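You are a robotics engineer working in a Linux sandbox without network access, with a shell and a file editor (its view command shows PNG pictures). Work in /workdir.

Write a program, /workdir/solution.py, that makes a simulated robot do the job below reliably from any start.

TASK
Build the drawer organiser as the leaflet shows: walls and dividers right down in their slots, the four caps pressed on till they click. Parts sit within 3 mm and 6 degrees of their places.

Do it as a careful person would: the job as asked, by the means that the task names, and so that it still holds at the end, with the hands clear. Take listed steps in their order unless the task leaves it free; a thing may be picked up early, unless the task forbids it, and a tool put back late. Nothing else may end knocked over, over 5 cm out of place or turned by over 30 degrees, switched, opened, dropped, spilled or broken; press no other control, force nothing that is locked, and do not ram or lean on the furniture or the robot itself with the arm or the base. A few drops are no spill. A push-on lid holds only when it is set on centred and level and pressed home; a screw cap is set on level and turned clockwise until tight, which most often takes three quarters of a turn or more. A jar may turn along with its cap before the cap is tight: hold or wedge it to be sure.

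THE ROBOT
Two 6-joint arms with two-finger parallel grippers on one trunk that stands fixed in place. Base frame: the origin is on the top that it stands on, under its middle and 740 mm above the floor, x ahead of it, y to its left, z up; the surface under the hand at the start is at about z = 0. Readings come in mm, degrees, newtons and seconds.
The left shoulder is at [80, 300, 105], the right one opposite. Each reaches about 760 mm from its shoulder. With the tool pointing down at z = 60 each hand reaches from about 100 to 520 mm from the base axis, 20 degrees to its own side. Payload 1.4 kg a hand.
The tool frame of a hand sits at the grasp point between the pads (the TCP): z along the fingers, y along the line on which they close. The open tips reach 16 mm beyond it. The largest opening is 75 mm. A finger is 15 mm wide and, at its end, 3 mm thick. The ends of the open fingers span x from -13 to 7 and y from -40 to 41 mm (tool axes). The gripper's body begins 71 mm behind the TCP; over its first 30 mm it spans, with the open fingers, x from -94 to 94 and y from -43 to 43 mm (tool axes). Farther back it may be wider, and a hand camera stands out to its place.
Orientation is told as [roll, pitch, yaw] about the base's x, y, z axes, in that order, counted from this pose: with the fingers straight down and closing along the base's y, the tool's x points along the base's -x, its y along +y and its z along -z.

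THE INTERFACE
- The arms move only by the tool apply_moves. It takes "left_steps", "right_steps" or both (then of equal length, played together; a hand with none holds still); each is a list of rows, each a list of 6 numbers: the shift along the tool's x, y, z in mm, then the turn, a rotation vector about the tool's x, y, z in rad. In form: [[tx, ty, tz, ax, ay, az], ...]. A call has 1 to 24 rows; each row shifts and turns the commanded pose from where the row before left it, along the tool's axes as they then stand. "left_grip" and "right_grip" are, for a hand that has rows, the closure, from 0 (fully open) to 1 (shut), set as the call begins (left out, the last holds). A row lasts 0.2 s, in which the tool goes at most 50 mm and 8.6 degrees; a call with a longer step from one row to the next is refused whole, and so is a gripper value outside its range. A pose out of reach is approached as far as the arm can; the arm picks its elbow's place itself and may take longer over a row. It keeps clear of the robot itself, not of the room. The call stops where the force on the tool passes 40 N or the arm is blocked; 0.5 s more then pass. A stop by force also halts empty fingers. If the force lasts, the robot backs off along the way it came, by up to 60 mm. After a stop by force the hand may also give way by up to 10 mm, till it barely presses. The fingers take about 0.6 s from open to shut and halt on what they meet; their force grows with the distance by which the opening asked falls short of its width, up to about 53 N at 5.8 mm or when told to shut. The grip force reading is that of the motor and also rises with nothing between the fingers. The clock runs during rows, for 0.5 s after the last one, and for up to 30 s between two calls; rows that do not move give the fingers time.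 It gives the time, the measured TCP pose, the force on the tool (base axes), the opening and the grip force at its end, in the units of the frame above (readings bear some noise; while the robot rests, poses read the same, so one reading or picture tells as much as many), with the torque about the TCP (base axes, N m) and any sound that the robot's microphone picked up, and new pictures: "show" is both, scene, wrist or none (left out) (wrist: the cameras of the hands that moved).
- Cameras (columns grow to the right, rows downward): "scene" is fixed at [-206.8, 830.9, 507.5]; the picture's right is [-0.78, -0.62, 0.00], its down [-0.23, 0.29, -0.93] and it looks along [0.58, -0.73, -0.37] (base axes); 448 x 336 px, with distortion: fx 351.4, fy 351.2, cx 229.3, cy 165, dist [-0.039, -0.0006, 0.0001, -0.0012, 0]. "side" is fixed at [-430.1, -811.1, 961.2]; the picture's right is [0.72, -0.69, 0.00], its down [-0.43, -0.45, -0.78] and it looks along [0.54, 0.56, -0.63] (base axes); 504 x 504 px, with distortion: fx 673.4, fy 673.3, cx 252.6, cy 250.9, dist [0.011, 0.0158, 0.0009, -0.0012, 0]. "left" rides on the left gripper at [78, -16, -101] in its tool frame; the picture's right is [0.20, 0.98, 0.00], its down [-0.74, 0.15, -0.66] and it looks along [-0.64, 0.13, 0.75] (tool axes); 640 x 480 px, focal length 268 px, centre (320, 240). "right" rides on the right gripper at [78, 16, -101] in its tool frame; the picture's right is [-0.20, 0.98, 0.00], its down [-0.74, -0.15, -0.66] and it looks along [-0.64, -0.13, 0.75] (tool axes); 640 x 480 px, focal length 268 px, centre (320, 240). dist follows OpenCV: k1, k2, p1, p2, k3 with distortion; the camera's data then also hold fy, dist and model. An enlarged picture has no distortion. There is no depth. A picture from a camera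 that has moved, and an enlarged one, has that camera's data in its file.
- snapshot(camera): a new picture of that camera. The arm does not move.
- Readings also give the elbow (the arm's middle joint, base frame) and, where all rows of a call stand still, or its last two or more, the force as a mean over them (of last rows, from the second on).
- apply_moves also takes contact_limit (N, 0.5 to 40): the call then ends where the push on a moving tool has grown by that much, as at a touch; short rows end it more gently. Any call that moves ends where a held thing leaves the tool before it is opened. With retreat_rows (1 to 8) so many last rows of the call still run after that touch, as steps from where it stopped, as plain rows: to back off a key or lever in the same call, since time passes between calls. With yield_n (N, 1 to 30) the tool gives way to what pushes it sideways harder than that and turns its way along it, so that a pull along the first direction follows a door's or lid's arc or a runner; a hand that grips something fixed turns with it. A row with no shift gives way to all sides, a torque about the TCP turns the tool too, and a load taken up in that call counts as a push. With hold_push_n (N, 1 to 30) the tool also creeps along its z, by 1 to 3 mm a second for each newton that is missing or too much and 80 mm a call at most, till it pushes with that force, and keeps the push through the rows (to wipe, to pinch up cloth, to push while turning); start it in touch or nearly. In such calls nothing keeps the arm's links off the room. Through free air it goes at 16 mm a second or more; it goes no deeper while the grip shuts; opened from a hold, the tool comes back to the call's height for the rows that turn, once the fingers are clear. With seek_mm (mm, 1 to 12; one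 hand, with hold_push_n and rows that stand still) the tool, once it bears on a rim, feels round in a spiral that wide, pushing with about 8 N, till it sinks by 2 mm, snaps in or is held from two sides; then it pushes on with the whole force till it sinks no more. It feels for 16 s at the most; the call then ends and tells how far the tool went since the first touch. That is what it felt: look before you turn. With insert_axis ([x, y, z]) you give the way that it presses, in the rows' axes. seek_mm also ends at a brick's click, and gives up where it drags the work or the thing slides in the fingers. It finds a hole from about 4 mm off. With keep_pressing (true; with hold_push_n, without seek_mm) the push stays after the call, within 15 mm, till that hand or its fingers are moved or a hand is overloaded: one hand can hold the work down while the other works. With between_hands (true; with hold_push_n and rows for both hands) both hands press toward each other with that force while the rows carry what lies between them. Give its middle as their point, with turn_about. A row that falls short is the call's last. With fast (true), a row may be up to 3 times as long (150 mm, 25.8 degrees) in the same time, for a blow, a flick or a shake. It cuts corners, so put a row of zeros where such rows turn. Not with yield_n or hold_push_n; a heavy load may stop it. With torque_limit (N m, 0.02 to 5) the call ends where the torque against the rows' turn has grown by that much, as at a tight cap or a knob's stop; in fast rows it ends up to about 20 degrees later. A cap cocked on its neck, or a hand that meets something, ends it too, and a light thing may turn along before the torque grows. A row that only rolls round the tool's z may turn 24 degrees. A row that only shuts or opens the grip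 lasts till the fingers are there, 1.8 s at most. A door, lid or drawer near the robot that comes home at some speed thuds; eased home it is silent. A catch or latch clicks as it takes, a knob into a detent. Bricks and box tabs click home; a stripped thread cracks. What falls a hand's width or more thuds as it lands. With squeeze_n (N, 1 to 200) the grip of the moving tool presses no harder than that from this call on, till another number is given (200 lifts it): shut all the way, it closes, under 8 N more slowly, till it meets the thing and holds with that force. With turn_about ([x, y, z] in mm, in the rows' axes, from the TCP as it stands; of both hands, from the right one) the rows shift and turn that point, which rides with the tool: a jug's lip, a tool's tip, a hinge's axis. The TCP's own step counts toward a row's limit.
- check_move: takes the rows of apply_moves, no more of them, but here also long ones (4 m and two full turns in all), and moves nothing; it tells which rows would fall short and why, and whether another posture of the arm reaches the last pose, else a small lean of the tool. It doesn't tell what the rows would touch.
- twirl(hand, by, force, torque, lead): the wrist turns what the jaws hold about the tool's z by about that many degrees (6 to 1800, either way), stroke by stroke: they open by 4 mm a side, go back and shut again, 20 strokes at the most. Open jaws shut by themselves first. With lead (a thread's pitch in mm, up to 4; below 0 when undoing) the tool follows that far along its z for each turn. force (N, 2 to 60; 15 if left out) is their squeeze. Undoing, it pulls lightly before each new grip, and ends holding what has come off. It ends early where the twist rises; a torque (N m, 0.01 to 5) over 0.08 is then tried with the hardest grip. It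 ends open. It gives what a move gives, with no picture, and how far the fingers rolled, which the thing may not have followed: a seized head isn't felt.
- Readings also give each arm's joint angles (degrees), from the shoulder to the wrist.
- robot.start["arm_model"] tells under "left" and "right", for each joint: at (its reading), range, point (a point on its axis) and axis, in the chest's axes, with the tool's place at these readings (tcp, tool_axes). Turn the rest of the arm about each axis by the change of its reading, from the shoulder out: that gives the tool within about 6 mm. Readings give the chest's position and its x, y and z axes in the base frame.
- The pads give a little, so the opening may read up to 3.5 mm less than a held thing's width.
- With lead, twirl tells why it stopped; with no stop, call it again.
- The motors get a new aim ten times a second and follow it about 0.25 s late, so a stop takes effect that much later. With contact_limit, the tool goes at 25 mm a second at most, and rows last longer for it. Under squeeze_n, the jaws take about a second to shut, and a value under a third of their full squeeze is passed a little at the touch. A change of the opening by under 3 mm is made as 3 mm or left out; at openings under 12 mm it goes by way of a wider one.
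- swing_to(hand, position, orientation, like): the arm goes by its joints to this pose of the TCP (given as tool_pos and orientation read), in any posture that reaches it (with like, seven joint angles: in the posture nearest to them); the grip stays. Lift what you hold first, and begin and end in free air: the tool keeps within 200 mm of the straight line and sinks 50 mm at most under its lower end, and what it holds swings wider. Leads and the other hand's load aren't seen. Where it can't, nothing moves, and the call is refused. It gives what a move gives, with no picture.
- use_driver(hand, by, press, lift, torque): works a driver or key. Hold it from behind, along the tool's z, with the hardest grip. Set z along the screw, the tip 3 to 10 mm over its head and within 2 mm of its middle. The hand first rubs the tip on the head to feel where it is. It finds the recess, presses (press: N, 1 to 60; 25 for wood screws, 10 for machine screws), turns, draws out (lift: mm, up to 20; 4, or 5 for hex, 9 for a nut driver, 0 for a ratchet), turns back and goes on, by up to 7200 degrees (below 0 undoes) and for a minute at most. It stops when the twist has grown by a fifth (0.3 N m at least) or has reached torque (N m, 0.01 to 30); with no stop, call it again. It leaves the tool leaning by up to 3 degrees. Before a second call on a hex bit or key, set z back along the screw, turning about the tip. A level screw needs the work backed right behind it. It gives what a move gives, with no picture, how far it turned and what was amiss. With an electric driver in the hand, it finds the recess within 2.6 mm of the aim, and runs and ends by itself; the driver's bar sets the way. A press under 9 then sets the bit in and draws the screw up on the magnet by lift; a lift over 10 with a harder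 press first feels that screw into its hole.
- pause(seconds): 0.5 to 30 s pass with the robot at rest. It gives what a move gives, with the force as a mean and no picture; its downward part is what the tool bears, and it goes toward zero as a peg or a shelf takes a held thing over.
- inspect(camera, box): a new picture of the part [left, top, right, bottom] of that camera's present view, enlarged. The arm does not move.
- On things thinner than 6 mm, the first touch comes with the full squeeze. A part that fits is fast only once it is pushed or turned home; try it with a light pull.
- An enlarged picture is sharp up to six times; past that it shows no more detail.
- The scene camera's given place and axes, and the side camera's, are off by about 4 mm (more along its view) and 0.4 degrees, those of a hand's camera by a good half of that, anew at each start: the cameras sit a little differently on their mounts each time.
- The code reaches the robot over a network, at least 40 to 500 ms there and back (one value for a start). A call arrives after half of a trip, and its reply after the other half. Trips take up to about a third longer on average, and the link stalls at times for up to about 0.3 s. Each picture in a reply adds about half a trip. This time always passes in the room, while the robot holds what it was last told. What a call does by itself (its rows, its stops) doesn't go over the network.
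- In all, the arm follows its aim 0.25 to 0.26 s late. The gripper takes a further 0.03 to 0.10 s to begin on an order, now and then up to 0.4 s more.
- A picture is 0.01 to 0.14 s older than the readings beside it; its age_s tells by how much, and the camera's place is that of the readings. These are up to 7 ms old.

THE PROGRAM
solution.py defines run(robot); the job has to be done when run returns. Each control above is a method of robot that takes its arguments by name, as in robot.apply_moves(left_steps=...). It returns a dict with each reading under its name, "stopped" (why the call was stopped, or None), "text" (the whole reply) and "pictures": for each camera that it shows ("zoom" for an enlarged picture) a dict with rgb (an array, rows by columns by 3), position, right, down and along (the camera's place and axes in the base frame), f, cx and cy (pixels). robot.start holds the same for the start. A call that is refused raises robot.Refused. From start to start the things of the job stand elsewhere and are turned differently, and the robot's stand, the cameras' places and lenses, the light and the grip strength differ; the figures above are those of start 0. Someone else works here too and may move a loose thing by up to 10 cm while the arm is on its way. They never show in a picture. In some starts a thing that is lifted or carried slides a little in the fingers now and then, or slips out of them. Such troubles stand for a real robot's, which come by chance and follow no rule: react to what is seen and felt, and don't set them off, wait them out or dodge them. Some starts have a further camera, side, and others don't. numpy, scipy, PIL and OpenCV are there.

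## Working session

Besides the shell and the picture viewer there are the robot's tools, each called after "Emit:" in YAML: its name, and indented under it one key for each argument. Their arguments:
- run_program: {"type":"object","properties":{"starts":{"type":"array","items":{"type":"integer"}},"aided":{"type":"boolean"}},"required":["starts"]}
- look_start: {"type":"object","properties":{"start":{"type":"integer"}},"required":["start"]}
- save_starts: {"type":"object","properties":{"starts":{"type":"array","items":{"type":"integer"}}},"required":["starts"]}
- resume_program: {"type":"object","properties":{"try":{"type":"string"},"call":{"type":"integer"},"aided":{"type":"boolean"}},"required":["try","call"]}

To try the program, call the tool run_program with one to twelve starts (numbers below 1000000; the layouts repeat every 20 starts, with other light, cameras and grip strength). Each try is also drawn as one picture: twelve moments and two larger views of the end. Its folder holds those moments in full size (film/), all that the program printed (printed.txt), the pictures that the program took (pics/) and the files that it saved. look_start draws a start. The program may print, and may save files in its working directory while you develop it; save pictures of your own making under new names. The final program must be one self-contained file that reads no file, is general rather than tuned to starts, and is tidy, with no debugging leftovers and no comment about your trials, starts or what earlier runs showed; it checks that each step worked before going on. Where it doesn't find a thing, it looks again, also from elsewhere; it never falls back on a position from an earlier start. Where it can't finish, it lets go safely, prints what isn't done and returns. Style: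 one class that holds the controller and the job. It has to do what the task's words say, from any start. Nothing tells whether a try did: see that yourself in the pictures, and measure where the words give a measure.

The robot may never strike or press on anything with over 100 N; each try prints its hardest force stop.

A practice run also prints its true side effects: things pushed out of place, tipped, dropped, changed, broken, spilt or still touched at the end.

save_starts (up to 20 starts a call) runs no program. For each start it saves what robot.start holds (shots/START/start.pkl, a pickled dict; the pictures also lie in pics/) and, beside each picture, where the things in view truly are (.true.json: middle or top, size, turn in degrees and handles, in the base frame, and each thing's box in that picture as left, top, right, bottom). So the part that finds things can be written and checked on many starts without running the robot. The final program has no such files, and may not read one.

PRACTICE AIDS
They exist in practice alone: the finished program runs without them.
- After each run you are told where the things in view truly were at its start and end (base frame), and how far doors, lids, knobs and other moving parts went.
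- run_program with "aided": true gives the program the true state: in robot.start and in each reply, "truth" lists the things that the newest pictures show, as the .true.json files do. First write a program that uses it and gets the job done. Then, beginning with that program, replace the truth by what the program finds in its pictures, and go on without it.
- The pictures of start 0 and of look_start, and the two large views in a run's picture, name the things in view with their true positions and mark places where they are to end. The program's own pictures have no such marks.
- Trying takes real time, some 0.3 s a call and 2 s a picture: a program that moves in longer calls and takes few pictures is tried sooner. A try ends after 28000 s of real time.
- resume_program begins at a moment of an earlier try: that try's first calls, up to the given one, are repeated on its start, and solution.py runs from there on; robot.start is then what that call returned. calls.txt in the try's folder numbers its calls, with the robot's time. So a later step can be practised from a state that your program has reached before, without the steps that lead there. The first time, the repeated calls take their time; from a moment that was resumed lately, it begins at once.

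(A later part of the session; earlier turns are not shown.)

```bash
cd /workdir/dev; cat > tr.py <<'EOF'
import json,glob,numpy as np,collections
np.set_printoptions(precision=2,suppress=True,linewidth=190)
R=[]
for f in sorted(glob.glob('/workdir/runs/056_*/trials.txt')):
    for l in open(f):
        d=json.loads(l); d['run']=f[18:26]
        if 'end' not in d: continue
        e=np.array(d['end']); d['ok']=int(e[:,2].max()<47.5); d['z']=e[:,2].max(); d['zm']=np.array(d['mid'])[:,2].max(); d['zlo']=e[:,2].min()
        o=np.array(d['over']); d['ox']=o[:,0].mean(); d['oy']=np.abs(o[:,1]).max(); d['oys']=(o[:,1]*d['side']).mean(); d['mx']=np.array(d['mid'])[:,0].mean(); d['oz']=o[:,2].mean(); d['op']=np.ptp(o[:,2]); d['oyaw']=np.ptp(o[:,1])
        R.append(d)
def tab(name,bins,S=None,f=None):
    S=S if S is not None else [r for r in R if not r['base']]
    x=np.array([f(r) if f else r[name] for r in S]); y=np.array([r['ok'] for r in S]); i=np.digitize(x,bins)
    print('%-8s'%name,'  '.join('%s:%d%%(%d)'%(('<%g'%bins[k] if k<len(bins) else '>'),100*y[i==k].mean(),(i==k).sum()) for k in range(len(bins)+1) if (i==k).any()))
if __name__=='__main__':
    print(len(R),np.mean([r['ok'] for r in R]),'base',np.mean([r['ok'] for r in R if r['base']]),sum(r['base'] for r in R))
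    print(np.histogram([r['z'] for r in R],np.arange(41,59)))
    for kind in ('short wall','long wall'):
        S=[r for r in R if r['kind']==kind and not r['base']]; print(kind,len(S),np.mean([r['ok'] for r in S]),'base',np.mean([r['ok'] for r in R if r['base'] and r['kind']==kind]))
        tab('L',[10,13,16,20,24],S); tab('diag',[.2,.7],S); tab('aL',[-3.7,-2.8,-1.9],S); tab('a2',[2.5,4,5.5,7],S); tab('z2',[-5.5,-4.2,-2.8],S); tab('a3',[1.5,3,4.5],S); tab('wig',[.5],S); tab('tol',[.8],S)
        tab('best',[.5],S,lambda r:r['best']==r['side']); tab('|ox|',[.3,.6,1,1.5],S,lambda r:abs(r['ox'])); tab('oys',[-1,-.4,0,.4,1],S); tab('oyaw',[.3,.6,1,1.5],S); tab('op',[.5,1,2],S); tab('|mx|',[.5,1,1.5,2,3],S,lambda r:abs(r['mx'])); tab('ease',[0,5,10,20],S)
    G=collections.defaultdict(list)
    for r in R: G[r['run'],r['key'],r['kind'],r['hand']].append(r)
    for k,v in G.items():
        T=np.array(v[0]['tool']); print(k,len(v),'%.2f'%np.mean([r['ok'] for r in v]),' side+ %.2f side- %.2f'%tuple(np.mean([r['ok'] for r in v if r['side']==s] or [np.nan]) for s in (1,-1)),'tilt %.0f'%np.degrees(np.arccos(-T[2,2])),T[:2,3].round(),''.join(str(r['ok']) for r in v))
EOF
python3 tr.py
```

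```text
871 0.7359357060849598 base 0.7176470588235294 85
(array([ 22,  73, 134, 175, 125,  70,  22,  10,   9,  15,   8,   6,  22,  53,  68,  14,   8]), array([41, 42, 43, 44, 45, 46, 47, 48, 49, 50, 51, 52, 53, 54, 55, 56, 57, 58]))
short wall 374 0.7165775401069518 base 0.7346938775510204
L        <10:73%(53)  <13:70%(37)  <16:69%(49)  <20:79%(68)  <24:61%(83)  >:76%(84)
diag     <0.2:75%(182)  <0.7:72%(92)  >:64%(100)
aL       <-3.7:69%(100)  <-2.8:70%(89)  <-1.9:68%(85)  >:78%(100)
a2       <2.5:68%(73)  <4:76%(67)  <5.5:67%(65)  <7:71%(73)  >:73%(96)
z2       <-5.5:77%(109)  <-4.2:71%(88)  <-2.8:75%(96)  >:59%(81)
a3       <1.5:78%(103)  <3:70%(95)  <4.5:68%(93)  >:67%(83)
wig      <0.5:70%(286)  >:76%(88)
tol      <0.8:74%(195)  >:68%(179)
best     <0.5:61%(70)  >:74%(304)
|ox|     <0.3:72%(139)  <0.6:70%(115)  <1:83%(73)  <1.5:80%(20)  >:33%(27)
oys      <-1:70%(20)  <-0.4:76%(38)  <0:67%(80)  <0.4:73%(120)  <1:78%(69)  >:61%(47)
oyaw     <0.3:73%(192)  <0.6:71%(121)  <1:75%(44)  <1.5:53%(13)  >:25%(4)
op       <0.5:75%(258)  <1:70%(89)  <2:47%(21)  >:0%(6)
|mx|     <0.5:86%(122)  <1:86%(101)  <1.5:77%(62)  <2:58%(36)  <3:20%(25)  >:7%(28)
ease     <5:60%(25)  <10:60%(20)  <20:80%(83)  >:70%(246)
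long wall 412 0.7572815533980582 base 0.6944444444444444
L        <10:72%(61)  <13:72%(44)  <16:73%(52)  <20:76%(85)  <24:77%(71)  >:78%(99)
diag     <0.2:75%(213)  <0.7:75%(93)  >:76%(106)
aL       <-3.7:77%(83)  <-2.8:85%(101)  <-1.9:69%(117)  >:72%(111)
a2       <2.5:74%(71)  <4:80%(85)  <5.5:73%(82)  <7:75%(82)  >:75%(92)
z2       <-5.5:76%(126)  <-4.2:75%(90)  <-2.8:77%(111)  >:72%(85)
a3       <1.5:71%(102)  <3:78%(108)  <4.5:79%(102)  >:73%(100)
wig      <0.5:74%(311)  >:78%(101)
tol      <0.8:80%(194)  >:71%(218)
best     <0.5:67%(119)  >:79%(293)
|ox|     <0.3:79%(164)  <0.6:80%(116)  <1:86%(66)  <1.5:66%(33)  >:30%(33)
oys      <-1:51%(27)  <-0.4:63%(38)  <0:73%(94)  <0.4:88%(132)  <1:85%(85)  >:41%(36)
oyaw     <0.3:81%(176)  <0.6:76%(117)  <1:71%(74)  <1.5:63%(30)  >:40%(15)
op       <0.5:77%(236)  <1:79%(100)  <2:78%(61)  >:13%(15)
|mx|     <0.5:92%(132)  <1:88%(101)  <1.5:72%(74)  <2:67%(31)  <3:60%(43)  >:0%(31)
ease     <5:50%(18)  <10:66%(18)  <20:84%(25)  >:76%(351)
('start420', '[123.   0.]', 'short wall', 'right') 23 0.70  side+ 0.68 side- 1.00 tilt 20 [414. -50.] 01111111110101100111100
('start420', '[ 0. 88.]', 'long wall', 'left') 23 0.96  side+ 1.00 side- 0.80 tilt 10 [290.  26.] 11111111111111111111110
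('start420', '[-123.    0.]', 'short wall', 'right') 12 0.50  side+ 1.00 side- 0.45 tilt 10 [168. -51.] 111000011100
('start420', '[  0. -88.]', 'long wall', 'left') 24 0.83  side+ 0.83 side- nan tilt 40 [ 254. -152.] 111101010111111111111110
('start421', '[-123.    0.]', 'short wall', 'left') 24 0.71  side+ 1.00 side- 0.56 tilt 40 [471.  56.] 101111111111101111000001
('start421', '[ 0. 88.]', 'long wall', 'left') 24 0.58  side+ nan side- 0.58 tilt 20 [335. -63.] 111011011000111000011110
('start421', '[123.   0.]', 'short wall', 'right') 24 0.83  side+ 0.82 side- 0.86 tilt 10 [228.   0.] 110110111101111110111111
('start421', '[  0. -88.]', 'long wall', 'left') 24 0.96  side+ 0.80 side- 1.00 tilt 10 [340. 114.] 111111101111111111111111
('start423', '[ 0. 88.]', 'long wall', 'right') 24 0.88  side+ 1.00 side- 0.87 tilt 31 [446. -85.] 001111101111111111111111
('start423', '[-123.    0.]', 'short wall', 'right') 24 0.71  side+ 1.00 side- 0.68 tilt 31 [370.  74.] 001111111001101101110111
('start423', '[123.   0.]', 'short wall', 'right') 24 0.75  side+ 0.89 side- 0.67 tilt 10 [ 369. -173.] 111111111111100000101111
('start423', '[  0. -88.]', 'long wall', 'left') 24 1.00  side+ 1.00 side- 1.00 tilt 10 [268. -48.] 111111111111111111111111
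('start424', '[-123.    0.]', 'short wall', 'right') 24 1.00  side+ nan side- 1.00 tilt 10 [ 485. -153.] 111111111111111111111111
('start424', '[  0. -88.]', 'long wall', 'right') 24 0.71  side+ 0.77 side- 0.64 tilt 20 [358. -73.] 101011110101110101111011
('start424', '[ 0. 88.]', 'long wall', 'right') 24 0.71  side+ 0.77 side- 0.64 tilt 22 [ 359. -247.] 011111011111100000111111
('start424', '[123.   0.]', 'short wall', 'right') 22 0.36  side+ 0.29 side- 0.40 tilt 0 [ 239. -146.] 0100000100011111010000
('start426', '[-123.    0.]', 'short wall', 'right') 24 0.88  side+ 0.88 side- nan tilt 30 [ 481. -138.] 101111111101111110111111
('start426', '[123.   0.]', 'short wall', 'right') 24 0.71  side+ 0.67 side- 0.78 tilt 10 [ 236. -159.] 101011111111111000111001
('start426', '[  0. -88.]', 'long wall', 'right') 24 0.58  side+ 0.62 side- 0.55 tilt 20 [350. -79.] 011110111100010100101110
('start426', '[ 0. 88.]', 'long wall', 'right') 24 0.54  side+ 0.43 side- 0.70 tilt 21 [ 340. -257.] 001110110111001010110010
('start428', '[-123.    0.]', 'short wall', 'left') 24 0.54  side+ 0.25 side- 0.60 tilt 58 [498. -88.] 001101100000110110101111
('start428', '[123.   0.]', 'short wall', 'right') 23 0.30  side+ 0.32 side- 0.25 tilt 6 [ 254. -152.] 10000000000000101010111
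('start428', '[  0. -88.]', 'long wall', 'right') 22 0.50  side+ 0.42 side- 0.60 tilt 22 [328. -65.] 1110100110010000011110
('start428', '[ 0. 88.]', 'long wall', 'right') 20 0.55  side+ 0.75 side- 0.25 tilt 31 [ 372. -234.] 00011001010001111111
('start430', '[-123.    0.]', 'short wall', 'right') 24 1.00  side+ nan side- 1.00 tilt 10 [450. -77.] 111111111111111111111111
('start430', '[  0. -88.]', 'long wall', 'right') 24 0.71  side+ 0.60 side- 0.79 tilt 20 [281. -30.] 111011011111111111100000
('start433', '[-123.    0.]', 'short wall', 'left') 19 0.79  side+ 1.00 side- 0.75 tilt 58 [520.  36.] 1111111111011110010
('start433', '[  0. -88.]', 'long wall', 'left') 24 0.79  side+ 1.00 side- 0.77 tilt 10 [384.  99.] 110111111111111111101000
('start433', '[123.   0.]', 'short wall', 'right') 20 0.90  side+ 0.89 side- 1.00 tilt 6 [274.   8.] 11110111111110111111
('start433', '[ 0. 88.]', 'long wall', 'right') 23 0.65  side+ 0.71 side- 0.56 tilt 40 [344. -86.] 10011110110111010111010
('start436', '[  0. -88.]', 'long wall', 'left') 24 0.71  side+ 0.71 side- nan tilt 30 [437. -23.] 111111101101000010111111
('start436', '[123.   0.]', 'short wall', 'right') 24 0.75  side+ nan side- 0.75 tilt 30 [345. 118.] 111110101011101111100111
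('start436', '[ 0. 88.]', 'long wall', 'left') 24 0.92  side+ 0.95 side- 0.75 tilt 10 [260. -13.] 111111111011111111111011
('start436', '[-123.    0.]', 'short wall', 'right') 18 0.67  side+ 0.50 side- 0.75 tilt 10 [ 371. -129.] 111101110100111100
('start437', '[-123.    0.]', 'short wall', 'right') 23 0.78  side+ 0.78 side- nan tilt 60 [548.  19.] 11011001111111111011101
('start437', '[ 0. 88.]', 'long wall', 'left') 24 0.92  side+ nan side- 0.92 tilt 19 [387. -34.] 111110111111111111111110
('start437', '[123.   0.]', 'short wall', 'right') 23 0.65  side+ 0.67 side- 0.50 tilt 20 [305.  70.] 11111111110011111000000
('start437', '[  0. -88.]', 'long wall', 'left') 24 0.75  side+ 0.56 side- 0.87 tilt 10 [415. 139.] 111110111101001100111111
```

```bash
cd /workdir/dev; cat > tr2.py <<'EOF'
from tr import *
G=collections.defaultdict(list)
for r in R: G[r['run'],r['key'],r['kind'],r['hand']].append(r)
print('settled',np.mean([r['settled'] for r in R])); tab('settled',[.5],R)
S=[r for r in R if r['settled']]; print('given settled'); 
for n,b in (('L',[10,13,16,20,24]),('diag',[.2,.7]),('aL',[-3.7,-2.8,-1.9]),('a2',[2.5,4,5.5,7]),('z2',[-5.5,-4.2,-2.8]),('a3',[1.5,3,4.5]),('wig',[.5]),('tol',[.8]),('base',[.5]),('oz',[-1,-.5,0,.5]),('n',[1.5,3,7,13,19])): tab(n,b,S)
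tab('best',[.5],S,lambda r:r['best']==r['side']); tab('n%6',[.5,1.5,2.5,3.5,4.5],S,lambda r:(r['n']-1)%6); tab('n%6 all',[.5,1.5,2.5,3.5,4.5],R,lambda r:(r['n']-1)%6)
x=np.array([[1-r['settled'],(r['n']-1)%6] for r in R]); print('unsettled by n%6',[x[x[:,1]==k,0].mean().round(2) for k in range(6)])
for k in [('start428', '[123.   0.]', 'short wall', 'right'),('start424', '[123.   0.]', 'short wall', 'right'),('start426', '[ 0. 88.]', 'long wall', 'right'),('start430', '[  0. -88.]', 'long wall', 'right')]:
    print(k)
    for r in G[k]: print(r['ok'],r['n'],'s%+d set%d L%2.0f d%.1f aL%.1f a2 %.1f z2 %.1f a3 %.1f w%d'%tuple(r[q] for q in('side','settled','L','diag','aL','a2','z2','a3','wig')),np.round(r['over'],1).ravel(),np.round(r['mid'],1).ravel(),np.round(r['end'],1).ravel()[[0,2,5]])
EOF
python3 tr2.py
```

```text
settled 0.5350172215843858
settled  <0.5:71%(405)  >:75%(466)
given settled
L        <10:70%(55)  <13:75%(99)  <16:70%(55)  <20:73%(78)  <24:75%(89)  >:82%(90)
diag     <0.2:77%(266)  <0.7:77%(95)  >:68%(105)
aL       <-3.7:74%(97)  <-2.8:75%(109)  <-1.9:73%(156)  >:78%(104)
a2       <2.5:71%(71)  <4:77%(139)  <5.5:69%(76)  <7:80%(77)  >:74%(103)
z2       <-5.5:76%(188)  <-4.2:75%(92)  <-2.8:80%(98)  >:68%(88)
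a3       <1.5:79%(109)  <3:76%(107)  <4.5:71%(152)  >:75%(98)
wig      <0.5:74%(370)  >:77%(96)
tol      <0.8:78%(133)  >:74%(333)
base     <0.5:75%(409)  >:73%(57)
oz       <-1:82%(28)  <-0.5:82%(92)  <0:79%(126)  <0.5:67%(134)  >:70%(86)
n        <1.5:72%(22)  <3:80%(21)  <7:81%(81)  <13:75%(124)  <19:71%(111)  >:74%(107)
best     <0.5:73%(101)  >:75%(365)
n%6      <0.5:75%(79)  <1.5:77%(84)  <2.5:85%(77)  <3.5:78%(74)  <4.5:68%(74)  >:65%(78)
n%6 all  <0.5:78%(149)  <1.5:72%(147)  <2.5:79%(144)  <3.5:74%(143)  <4.5:69%(146)  >:67%(142)
unsettled by n%6 [np.float64(0.47), np.float64(0.43), np.float64(0.47), np.float64(0.48), np.float64(0.49), np.float64(0.45)]
('start428', '[123.   0.]', 'short wall', 'right')
1 1 s+1 set1 L29 d0.0 aL-1.4 a2 7.8 z2 -6.8 a3 4.3 w1 [-0.2  0.4 -0.7 -0.2  0.  -0.2] [-1.3  2.2 46.4 -1.3  2.8 45.9] [-0.7 44.  43.4]
0 2 s-1 set0 L10 d0.0 aL-2.5 a2 3.0 z2 -6.0 a3 3.0 w0 [-0.2 -0.8 -0.4 -0.3 -1.5 -0.4] [-0.   1.9 58.3 -0.   1.2 58.4] [ 0.7 55.1 55.6]
0 3 s+1 set0 L28 d0.0 aL-4.2 a2 4.2 z2 -3.3 a3 0.5 w0 [-0.4  4.4  7.  -0.4  5.8  5.4] [ 0.2  6.1 61.4  0.2  5.8 61.5] [-0.1 55.1 55.2]
0 5 s+1 set0 L10 d0.0 aL-2.5 a2 3.0 z2 -6.0 a3 3.0 w0 [-1.6  4.2  5.1 -1.6  4.5  4.4] [ 1.8  8.3 58.2  1.8  9.4 58.4] [ 0.1 54.9 55.2]
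0 6 s+1 set0 L14 d1.0 aL-2.1 a2 2.3 z2 -2.0 a3 3.2 w0 [-2.7  4.3  4.9 -2.7  4.3  3.5] [ 1.1  9.  61.   1.1  8.9 60.8] [ 0.2 55.4 55.1]
0 7 s+1 set0 L10 d0.0 aL-2.5 a2 3.0 z2 -6.0 a3 3.0 w0 [ 1.1 -1.5  1.3  1.1 -1.2  1.5] [ 0.6  1.4 51.8  0.6  1.  53. ] [ 0.6 49.3 50.1]
0 8 s+1 set1 L10 d0.0 aL-2.5 a2 3.0 z2 -6.0 a3 3.0 w0 [ 0.7 -0.5  1.4  0.7 -0.6  1.4] [ 0.4  0.9 52.2  0.4  1.  52.7] [-0.5 49.6 49.7]
0 9 s+1 set1 L13 d1.0 aL-2.9 a2 5.5 z2 -4.6 a3 4.2 w0 [ 0.5 -0.   0.5  0.5  0.2  0.1] [ 1.   3.4 55.3  1.   3.7 56.1] [ 0.2 54.9 55.9]
0 10 s-1 set1 L 8 d0.5 aL-4.2 a2 3.2 z2 -3.7 a3 0.8 w0 [-0.3  0.   0.1 -0.3 -0.5  0.6] [ 0.6 -2.6 55.2  0.6 -3.3 56.4] [ 1. 55. 56.]
0 11 s+1 set1 L14 d0.5 aL-2.0 a2 7.7 z2 -4.5 a3 1.5 w0 [ 0.3 -0.1  0.1  0.3  0.2  0.7] [ 1.2  0.8 54.7  1.2  1.3 55.5] [ 0.6 49.9 50.5]
0 12 s+1 set1 L26 d0.0 aL-2.2 a2 3.0 z2 -2.3 a3 2.6 w1 [ 0.8 -0.4  0.7  0.8 -0.3  1.2] [ 1.8  3.2 56.7  1.8  2.7 57.2] [ 0.4 50.5 50.9]
0 13 s+1 set1 L21 d1.0 aL-4.4 a2 2.6 z2 -2.3 a3 4.7 w0 [ 0.1  0.1  0.4  0.1 -0.1  0.8] [ 0.9  4.6 55.2  0.9  4.7 55.6] [-1.3 54.6 54.9]
0 14 s+1 set1 L 7 d0.0 aL-2.0 a2 8.5 z2 -4.5 a3 0.2 w0 [0.  0.6 0.5 0.  0.4 0.2] [-0.8 -0.  54.2 -0.8 -0.6 54.5] [-0.8 49.1 49.5]
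0 15 s-1 set0 L12 d0.0 aL-4.3 a2 2.7 z2 -5.0 a3 3.2 w1 [-0.  -4.4 16.5 -0.  -4.9 17.9] [-0.1 -0.1 75.6 -0.1 -0.6 77. ] [-0.1 75.5 77. ]
1 16 s+1 set1 L 9 d0.5 aL-4.1 a2 7.6 z2 -4.5 a3 5.6 w0 [-0.2  0.3 -0.7 -0.2  0.2 -0.1] [ 0.6  5.2 47.8  0.6  5.3 47.7] [-0.5 46.  45. ]
0 17 s+1 set1 L27 d0.0 aL-1.2 a2 5.0 z2 -2.2 a3 1.8 w0 [-0.4 -0.4  0.3 -0.4 -0.8  0.5] [ 0.5  1.5 50.2  0.5  1.6 51.2] [ 0.7 49.7 50.6]
1 18 s+1 set1 L18 d0.5 aL-3.3 a2 2.5 z2 -5.8 a3 4.8 w0 [ 0.8  0.3 -0.7  0.8  0.4  0. ] [-0.   5.3 47.6 -0.   5.6 47.2] [-0.9 45.5 44.8]
0 19 s+1 set0 L26 d0.5 aL-1.7 a2 8.8 z2 -1.9 a3 3.1 w0 [-2.9  2.8 -0.2 -3.   1.9 -1.5] [-0.1  8.4 54.7 -0.1  8.8 55. ] [-1.1 54.5 54.5]
1 20 s+1 set1 L15 d1.0 aL-3.2 a2 3.9 z2 -3.2 a3 0.2 w0 [-0.8  0.3  0.2 -0.8  0.5 -0. ] [ 0.6  2.5 51.5  0.6  2.8 52. ] [-0.3 45.4 45.6]
0 21 s+1 set0 L28 d0.5 aL-4.3 a2 3.5 z2 -2.2 a3 0.5 w0 [-0.7  0.9 -0.2 -0.7  0.8 -0.3] [ 0.9  3.7 54.6  0.8  4.2 54.9] [ 0.6 54.6 54.9]
1 22 s+1 set1 L19 d1.0 aL-1.9 a2 6.3 z2 -4.8 a3 0.4 w0 [0.6 0.1 0.6 0.6 0.  0.9] [ 0.6  3.1 50.8  0.6  2.9 49.9] [-0.  45.8 45.8]
1 23 s+1 set0 L13 d0.0 aL-2.5 a2 6.6 z2 -5.7 a3 2.2 w0 [ 0.9  0.6  0.9  0.9 -0.5  1. ] [ 0.2  3.2 49.1  0.2  4.4 49.6] [ 0.6 45.8 46.2]
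1 24 s-1 set1 L10 d0.0 aL-2.4 a2 5.0 z2 -4.8 a3 3.0 w0 [ 0.2 -0.4  0.1  0.2 -0.2 -0.1] [-0.8 -0.6 49.9 -0.8 -0.4 50.8] [ 1.4 44.2 44.6]
('start424', '[123.   0.]', 'short wall', 'right')
0 1 s+1 set1 L 9 d0.5 aL-2.7 a2 2.3 z2 -4.6 a3 3.2 w0 [ 0.1 -0.3 -0.2  0.1  0.  -0.6] [-2.9 -1.5 55.2 -2.9 -0.7 54. ] [-5.6 53.  51.3]
1 2 s-1 set1 L17 d1.0 aL-4.3 a2 8.2 z2 -6.4 a3 0.9 w0 [-0.2 -0.2  0.  -0.2  0.2 -0.3] [-1.1  0.3 47.2 -1.1  0.2 47.3] [-0.1 43.4 44.1]
0 3 s+1 set1 L11 d1.0 aL-3.9 a2 1.3 z2 -1.9 a3 5.6 w0 [-0.2 -0.2  0.5 -0.2 -0.   0.2] [-1.7  0.8 53.8 -1.7  2.4 53.9] [-4.5 50.9 49.5]
0 4 s+1 set1 L10 d0.0 aL-2.5 a2 3.0 z2 -6.0 a3 3.0 w0 [-0.9 -0.5  0.3 -0.9  0.2 -0.1] [ 1.6 -1.6 53.6  1.5 -0.3 57.4] [-0.2 51.9 56.1]
0 5 s-1 set0 L14 d1.0 aL-4.1 a2 4.7 z2 -3.4 a3 3.8 w0 [ 0.3 -0.7  0.1  0.3 -0.9  0.5] [-4.2 -2.  53.2 -4.2 -2.3 51.8] [-3.6 49.5 48.3]
0 6 s-1 set1 L15 d0.0 aL-4.3 a2 6.4 z2 -2.3 a3 2.0 w0 [-0.3 -0.4  0.4 -0.3 -0.6  0.1] [-2.7 -0.5 50.4 -2.7 -0.6 50.4] [-3.7 49.5 48.3]
0 7 s-1 set1 L15 d1.0 aL-3.7 a2 7.7 z2 -5.5 a3 4.5 w1 [-0.  -0.3 -0.4 -0.  -0.3  0. ] [-3.4 -0.8 50.5 -3.4 -1.  48.1] [-3.4 50.5 48.1]
1 9 s+1 set0 L14 d1.0 aL-3.8 a2 3.9 z2 -5.1 a3 2.5 w0 [-0.9  0.4 -0.9 -0.9 -0.  -1.5] [ 0.1  2.6 50.2  0.1  1.7 49.6] [-0.5 46.2 45.5]
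0 10 s-1 set1 L14 d0.0 aL-2.5 a2 1.9 z2 -4.2 a3 3.7 w0 [ 0.2  0.   0.3  0.2 -0.4 -0.1] [-1.9 -0.6 51.3 -1.9 -0.2 48.4] [-1.9 51.3 48.4]
0 11 s-1 set1 L16 d1.0 aL-1.9 a2 8.2 z2 -4.8 a3 4.7 w1 [0.2 0.6 0.8 0.2 0.4 0.1] [-2.8 -0.8 53.3 -2.8 -2.5 49.8] [-2.8 53.3 49.8]
0 12 s-1 set1 L 9 d1.0 aL-4.5 a2 6.0 z2 -6.0 a3 3.2 w0 [0.3 0.3 0.7 0.3 0.4 0.2] [-0.8 -1.6 49.4 -0.8 -1.2 48.8] [-1.  49.6 48.9]
1 14 s-1 set0 L21 d1.0 aL-2.1 a2 3.7 z2 -3.4 a3 4.2 w1 [ 0.4  1.1  0.1  0.4  0.9 -0. ] [-0.6 -1.8 51.2 -0.6 -2.4 51.1] [ 1.  44.4 44.8]
1 15 s+1 set1 L24 d0.0 aL-3.1 a2 1.0 z2 -5.8 a3 5.5 w0 [-0.6 -0.2  0.6 -0.6  0.2 -0.4] [ 1.4  5.2 49.2  1.4  5.2 49.2] [-0.8 45.6 44.2]
1 16 s-1 set1 L10 d0.0 aL-2.5 a2 3.0 z2 -6.0 a3 3.0 w0 [-0.7  0.4  0.3 -0.7 -0.5 -0.5] [ 1.3 -0.2 49.5  1.3  0.1 48.5] [ 0.9 45.7 44.6]
1 17 s-1 set1 L15 d0.5 aL-3.2 a2 3.1 z2 -5.6 a3 0.4 w0 [ 0.7  0.2  0.4  0.7 -0.   0.4] [ 0.4  0.5 49.3  0.4 -0.2 49.1] [ 1.5 44.8 45. ]
1 18 s-1 set1 L12 d0.0 aL-2.9 a2 5.7 z2 -2.8 a3 2.5 w1 [-0.   0.5  1.  -0.1  0.4  0.3] [ 0.5 -0.2 52.2  0.5 -1.3 51.1] [ 1.1 45.  44.2]
0 19 s-1 set1 L22 d0.0 aL-3.0 a2 4.0 z2 -2.3 a3 3.3 w1 [0.1 0.1 0.6 0.1 0.5 1. ] [-2.9 -0.8 55.  -2.9 -1.6 53.2] [-2.8 53.  51.2]
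1 20 s-1 set0 L24 d1.0 aL-3.8 a2 7.1 z2 -7.0 a3 5.7 w0 [ 0.9 -1.1  0.2  0.9 -0.7  0.5] [-2.4 -0.6 48.  -2.4 -1.7 47. ] [-0.3 45.4 45.3]
0 21 s-1 set1 L20 d0.5 aL-3.1 a2 4.4 z2 -4.4 a3 0.8 w1 [-0.2 -0.2  0.3 -0.2  0.3  0.5] [-3.1  0.4 53.4 -3.2 -0.4 51.3] [-3.5 51.1 48.6]
0 22 s+1 set0 L23 d1.0 aL-1.9 a2 6.4 z2 -4.7 a3 3.9 w0 [-2.   0.4  0.8 -2.   0.  -0.4] [-1.2  5.4 51.9 -1.2  4.2 51.1] [-2.9 51.4 50.6]
0 23 s+1 set0 L24 d0.0 aL-3.5 a2 7.2 z2 -3.5 a3 5.7 w0 [-0.6  2.  -0.1 -0.6  2.  -0.2] [-1.   6.5 52.4 -1.   6.  52.5] [-3.9 50.9 49.9]
0 24 s-1 set1 L17 d0.0 aL-4.4 a2 6.7 z2 -6.9 a3 4.1 w0 [-0.2  0.2 -0.4 -0.2  0.2 -0.8] [-3.1 -1.7 51.8 -3.1 -2.  49.6] [-3.2 51.1 48.6]
('start426', '[ 0. 88.]', 'long wall', 'right')
0 1 s-1 set1 L10 d0.0 aL-2.5 a2 3.0 z2 -6.0 a3 3.0 w0 [ 0.5 -0.1 -0.6  0.5  0.1 -0.3] [ 0.5 -0.2 55.4  0.5 -0.2 53.5] [ 0.4 55.2 52.5]
0 2 s+1 set0 L14 d0.0 aL-1.5 a2 4.9 z2 -5.9 a3 1.7 w0 [-0.  -0.8 -0.2 -0.  -0.2  0.2] [ 0.9 -0.8 51.8  0.9 -0.2 51.8] [ 0.7 50.9 50.9]
1 3 s-1 set1 L22 d1.0 aL-2.8 a2 3.3 z2 -1.6 a3 3.0 w0 [ 0.2  0.6  0.6  0.2 -0.7  0.4] [ 0.5 -1.5 51.4  0.5 -1.4 52.4] [ 0.1 46.  46.2]
1 4 s-1 set0 L10 d0.0 aL-2.5 a2 3.0 z2 -6.0 a3 3.0 w0 [0.7 0.7 1.  0.7 0.6 1.3] [ 0.   0.1 54.3  0.  -0.3 54.2] [-0.  46.1 45.9]
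1 5 s+1 set0 L28 d0.5 aL-4.1 a2 5.5 z2 -5.6 a3 1.7 w0 [-1.9  1.4  1.8 -1.9  1.5  0.3] [-2.9  1.9 52.1 -2.9  2.5 49.4] [-0.6 46.4 45.5]
0 6 s+1 set1 L18 d1.0 aL-2.2 a2 2.4 z2 -4.1 a3 2.6 w0 [-0.   0.3  0.4 -0.   0.5 -0.4] [-1.6  1.9 56.9 -1.7  2.2 54.1] [-2.6 57.1 53.1]
1 7 s+1 set1 L17 d0.0 aL-4.2 a2 7.0 z2 -4.7 a3 2.6 w1 [0.3 0.3 0.6 0.3 0.6 0.7] [ 0.2  3.2 47.8  0.2  2.8 48.7] [ 0.8 45.3 46.6]
1 8 s-1 set1 L10 d0.0 aL-2.5 a2 3.0 z2 -6.0 a3 3.0 w0 [-0.4  0.2 -1.2 -0.4 -0.  -1.2] [ 1.1 -1.4 48.8  1.1 -1.7 50. ] [ 0.5 45.6 46.4]
0 9 s+1 set1 L19 d0.5 aL-1.4 a2 8.6 z2 -5.2 a3 5.2 w0 [-0.5 -0.1  0.5 -0.5 -0.5  0.4] [-5.5  4.9 54.9 -5.5  5.1 50.5] [-6.  54.7 49.1]
1 10 s+1 set1 L26 d0.5 aL-1.5 a2 4.7 z2 -1.8 a3 1.7 w0 [ 0.2  0.5 -1.2  0.2 -0.1 -0.6] [-0.9  1.8 53.5 -0.9  1.6 53.2] [ 0.4 45.2 46.8]
1 11 s-1 set1 L29 d0.0 aL-1.8 a2 5.4 z2 -4.0 a3 5.6 w0 [ 0.7  0.2  0.   0.7 -0.2  0.4] [ 0.3 -2.2 50.7  0.3 -2.5 52.4] [-0.  45.4 46.7]
1 12 s+1 set0 L24 d1.0 aL-4.4 a2 4.8 z2 -4.2 a3 4.2 w1 [ 1.7  0.3 -0.6  1.7  0.   0.1] [-0.5  4.7 51.1 -0.5  5.4 52.6] [ 0.9 46.7 47.5]
0 13 s-1 set0 L22 d0.0 aL-1.2 a2 3.2 z2 -5.5 a3 4.7 w0 [-1.6 -0.3  2.8 -1.6 -0.3  0.9] [ 0.8 -1.2 49.4  0.8 -1.  51.3] [ 0.  46.5 47.5]
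0 14 s-1 set1 L25 d1.0 aL-1.0 a2 7.3 z2 -3.2 a3 1.0 w1 [ 0.4 -0.6  0.   0.4  0.1  0.5] [-1.3  2.7 54.7 -1.3  1.3 54.1] [-7.  54.7 49.2]
1 15 s-1 set1 L20 d1.0 aL-1.5 a2 7.5 z2 -4.5 a3 1.0 w0 [ 0.2 -0.7  0.   0.2 -0.   0.9] [-0.3  0.9 50.6 -0.3  1.5 52. ] [ 0.1 45.9 46.9]
0 16 s+1 set0 L 9 d0.5 aL-4.4 a2 2.0 z2 -3.7 a3 4.1 w0 [ 0.3 -0.   0.8  0.3 -0.6  1. ] [-0.5  4.1 55.8 -0.5  4.  55.1] [-1.  55.5 53.8]
1 17 s-1 set1 L29 d1.0 aL-2.6 a2 2.9 z2 -4.6 a3 1.0 w0 [0.4 0.8 0.1 0.4 0.5 0.8] [-0.2  0.8 51.  -0.2  1.4 52.4] [-0.3 46.3 46.8]
0 18 s+1 set1 L16 d0.5 aL-3.8 a2 6.8 z2 -2.2 a3 4.9 w1 [ 0.5 -0.2  0.5  0.5  0.3  0.7] [-1.8  7.7 55.  -1.8  8.4 54.1] [-2.5 53.3 51.2]
1 19 s-1 set0 L14 d1.0 aL-1.9 a2 7.9 z2 -6.8 a3 0.5 w1 [-1.  -0.7  1.1 -1.  -0.5  0.7] [ 0.8  2.2 48.2  0.8  1.6 48.6] [ 0.7 46.8 47.1]
1 20 s+1 set1 L14 d0.0 aL-1.9 a2 4.7 z2 -6.9 a3 4.7 w0 [0.  0.8 0.5 0.  0.7 0.6] [ 1.4  5.8 44.9  1.4  5.1 47. ] [ 1.  45.4 46.3]
0 21 s+1 set1 L17 d1.0 aL-1.9 a2 1.6 z2 -2.4 a3 2.6 w0 [ 0.4  0.1  1.1  0.4 -0.6  0.6] [-0.6  2.8 55.7 -0.6  3.1 54.8] [-1.6 56.5 53.3]
0 22 s+1 set0 L13 d0.5 aL-2.2 a2 6.7 z2 -5.7 a3 2.1 w1 [ 2.  -0.  -1.4  2.  -0.4  0.2] [ 1.2  0.2 51.9  1.2  1.2 52.4] [ 1.3 51.6 51.6]
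1 23 s+1 set1 L18 d0.0 aL-2.1 a2 4.6 z2 -3.1 a3 1.2 w0 [-0.7  0.   0.2 -0.7  0.5  0.8] [ 1.7  1.9 50.   1.7  1.9 51.3] [ 2.2 43.9 44.8]
0 24 s+1 set0 L13 d0.5 aL-1.4 a2 7.8 z2 -3.8 a3 3.1 w1 [ 1.4 -0.8 -0.7  1.4 -0.4 -0. ] [-2.9  3.7 55.4 -3.   4.5 52.1] [-6.7 55.4 48.2]
('start430', '[  0. -88.]', 'long wall', 'right')
1 1 s+1 set0 L20 d0.0 aL-1.1 a2 5.9 z2 -5.9 a3 1.6 w1 [ 1.   0.4 -1.6  1.   0.2 -0.5] [ 1.7  1.3 47.7  1.7  0.1 46.8] [ 1.6 43.8 43.8]
1 2 s-1 set0 L 8 d1.0 aL-1.6 a2 5.5 z2 -6.6 a3 0.8 w0 [ 0.5 -0.3  0.1  0.5 -0.2  0. ] [ 2.8 -1.6 44.8  2.8 -2.  45.3] [ 1.4 41.8 42. ]
1 3 s+1 set1 L27 d0.5 aL-3.5 a2 7.7 z2 -4.3 a3 5.5 w0 [-0.2  0.2  0.1 -0.2 -0.3 -0.7] [ 2.2  1.8 49.1  2.2  2.7 48.8] [ 3.5 43.3 43.9]
0 4 s-1 set0 L 8 d0.5 aL-3.8 a2 5.3 z2 -2.3 a3 4.4 w1 [ 1.8 -1.6 -1.5  1.8 -2.  -1.3] [ 3.4 -6.9 55.2  3.4 -6.2 54.7] [ 3.5 55.1 54.3]
1 5 s-1 set1 L 9 d0.0 aL-3.7 a2 6.7 z2 -3.6 a3 4.6 w1 [ 0.1  0.4 -1.4  0.1 -0.2 -0.8] [ 2.3 -5.4 48.7  2.3 -5.4 49.2] [ 2.  41.4 41.9]
1 6 s-1 set0 L23 d0.0 aL-3.0 a2 2.5 z2 -4.7 a3 0.1 w0 [ 1.  -2.1  0.3  1.  -1.3  1.1] [ 1.5 -0.9 47.   1.5 -0.8 47.5] [ 2.  42.6 42.8]
0 7 s+1 set0 L20 d1.0 aL-1.6 a2 2.6 z2 -6.1 a3 0.4 w0 [-0.5 -1.3  0.8 -0.5 -1.6  0.6] [ 1.3 -3.8 55.7  1.3 -2.8 54.8] [ 1.4 55.4 54.5]
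1 8 s-1 set1 L23 d0.0 aL-1.2 a2 1.2 z2 -3.0 a3 2.3 w0 [ 0.  -0.7 -0.9  0.  -0.2 -0.5] [ 2.2 -2.6 49.3  2.2 -1.9 49.6] [ 1.7 42.4 43.1]
1 9 s-1 set1 L 8 d1.0 aL-3.1 a2 3.1 z2 -3.5 a3 5.6 w1 [ 0.4 -0.2 -0.9  0.4 -0.6 -1.3] [ 2.  -5.2 48.5  2.  -5.2 49.1] [ 1.7 41.7 42.4]
1 10 s+1 set1 L28 d1.0 aL-4.0 a2 3.1 z2 -3.2 a3 2.1 w0 [ 0.3 -0.2  0.1  0.3 -0.  -0. ] [ 0.9  0.4 50.3  0.9  0.6 50.5] [ 2.2 43.2 44.2]
1 11 s-1 set0 L17 d0.0 aL-1.5 a2 2.6 z2 -3.7 a3 2.9 w0 [ 0.2 -0.2  1.4  0.2 -1.4  0.9] [ 2.7 -5.  48.3  2.6 -3.3 49.3] [ 1.  41.3 42.4]
1 12 s-1 set0 L 9 d1.0 aL-4.0 a2 7.2 z2 -6.4 a3 4.6 w1 [-0.2 -0.8 -0.6 -0.2 -0.2 -0.1] [ 1.2 -3.8 45.2  1.2 -4.2 45.7] [ 1.  42.6 42.4]
1 13 s+1 set0 L28 d0.0 aL-2.0 a2 6.2 z2 -4.1 a3 3.1 w0 [ 0.7 -0.4  0.2  0.7  0.1 -0.1] [ 0.7  0.5 48.9  0.7  1.1 49.3] [ 1.8 43.2 43.9]
1 14 s-1 set1 L13 d0.0 aL-2.7 a2 3.2 z2 -2.2 a3 5.2 w1 [-0.6 -0.1 -0.8 -0.6 -0.2 -1.2] [ 1.  -5.6 48.8  1.  -4.6 49.7] [ 1.5 41.6 42.9]
1 15 s-1 set1 L15 d0.5 aL-1.7 a2 4.1 z2 -5.8 a3 4.1 w1 [-0.3 -0.9  0.  -0.3 -0.3 -0.4] [ 1.  -3.1 46.2  1.  -3.6 47.5] [ 1.1 41.6 42.6]
1 16 s-1 set1 L23 d1.0 aL-3.5 a2 3.2 z2 -4.1 a3 4.2 w0 [ 0.9 -0.4 -0.5  0.9 -0.  -0.6] [ 1.  -4.5 47.8  0.9 -3.9 49.4] [ 0.8 42.6 43.4]
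1 17 s+1 set0 L21 d0.0 aL-1.5 a2 8.2 z2 -4.2 a3 4.3 w0 [ 1.8  0.3 -2.2  1.8  0.5 -0.9] [ 1.4  0.8 50.4  1.4  2.4 50. ] [ 1.2 43.2 44.9]
1 18 s-1 set0 L26 d0.5 aL-2.0 a2 1.2 z2 -6.3 a3 5.6 w0 [-1.5 -0.5  1.  -1.5 -1.4  0. ] [ 2.5 -6.7 45.6  2.4 -5.5 47.1] [ 1.1 41.9 43.5]
1 19 s+1 set1 L15 d1.0 aL-3.7 a2 1.3 z2 -3.2 a3 5.8 w1 [ 0.7 -0.2  1.1  0.7 -0.4  1.4] [-0.4  2.6 52.  -0.4  3.5 52.4] [ 1.3 46.5 46.4]
0 20 s-1 set0 L19 d0.0 aL-2.6 a2 3.2 z2 -1.9 a3 0.8 w0 [ 1.  -4.4  4.7  1.  -2.8  3.6] [ 0.4 -0.3 54.4  0.4  0.9 55.5] [ 0.1 49.3 50. ]
0 21 s-1 set0 L10 d1.0 aL-3.2 a2 3.4 z2 -4.8 a3 5.3 w0 [ 1.1 -0.6  3.4  1.1  0.   3.8] [-1.2 -5.4 56.6 -1.2 -4.  55.2] [-2.  55.6 54.6]
0 22 s+1 set0 L14 d1.0 aL-2.9 a2 6.2 z2 -5.2 a3 0.8 w0 [2.5 1.8 1.3 2.5 2.  4.5] [-0.4  1.4 55.3 -0.4  3.3 55.1] [-0.3 55.  54.8]
0 23 s+1 set0 L28 d0.0 aL-1.7 a2 2.6 z2 -4.3 a3 5.6 w0 [ 1.8  1.4 -1.2  1.7  1.6  3.1] [ 0.   4.  55.6  0.   5.9 55. ] [ 1.1 49.4 49.6]
0 24 s+1 set0 L10 d0.0 aL-2.5 a2 3.0 z2 -6.0 a3 3.0 w0 [1.4 2.  2.  1.4 1.3 4.9] [-0.4  1.7 52.3 -0.4  3.  52.8] [ 0.5 49.3 50.6]
```

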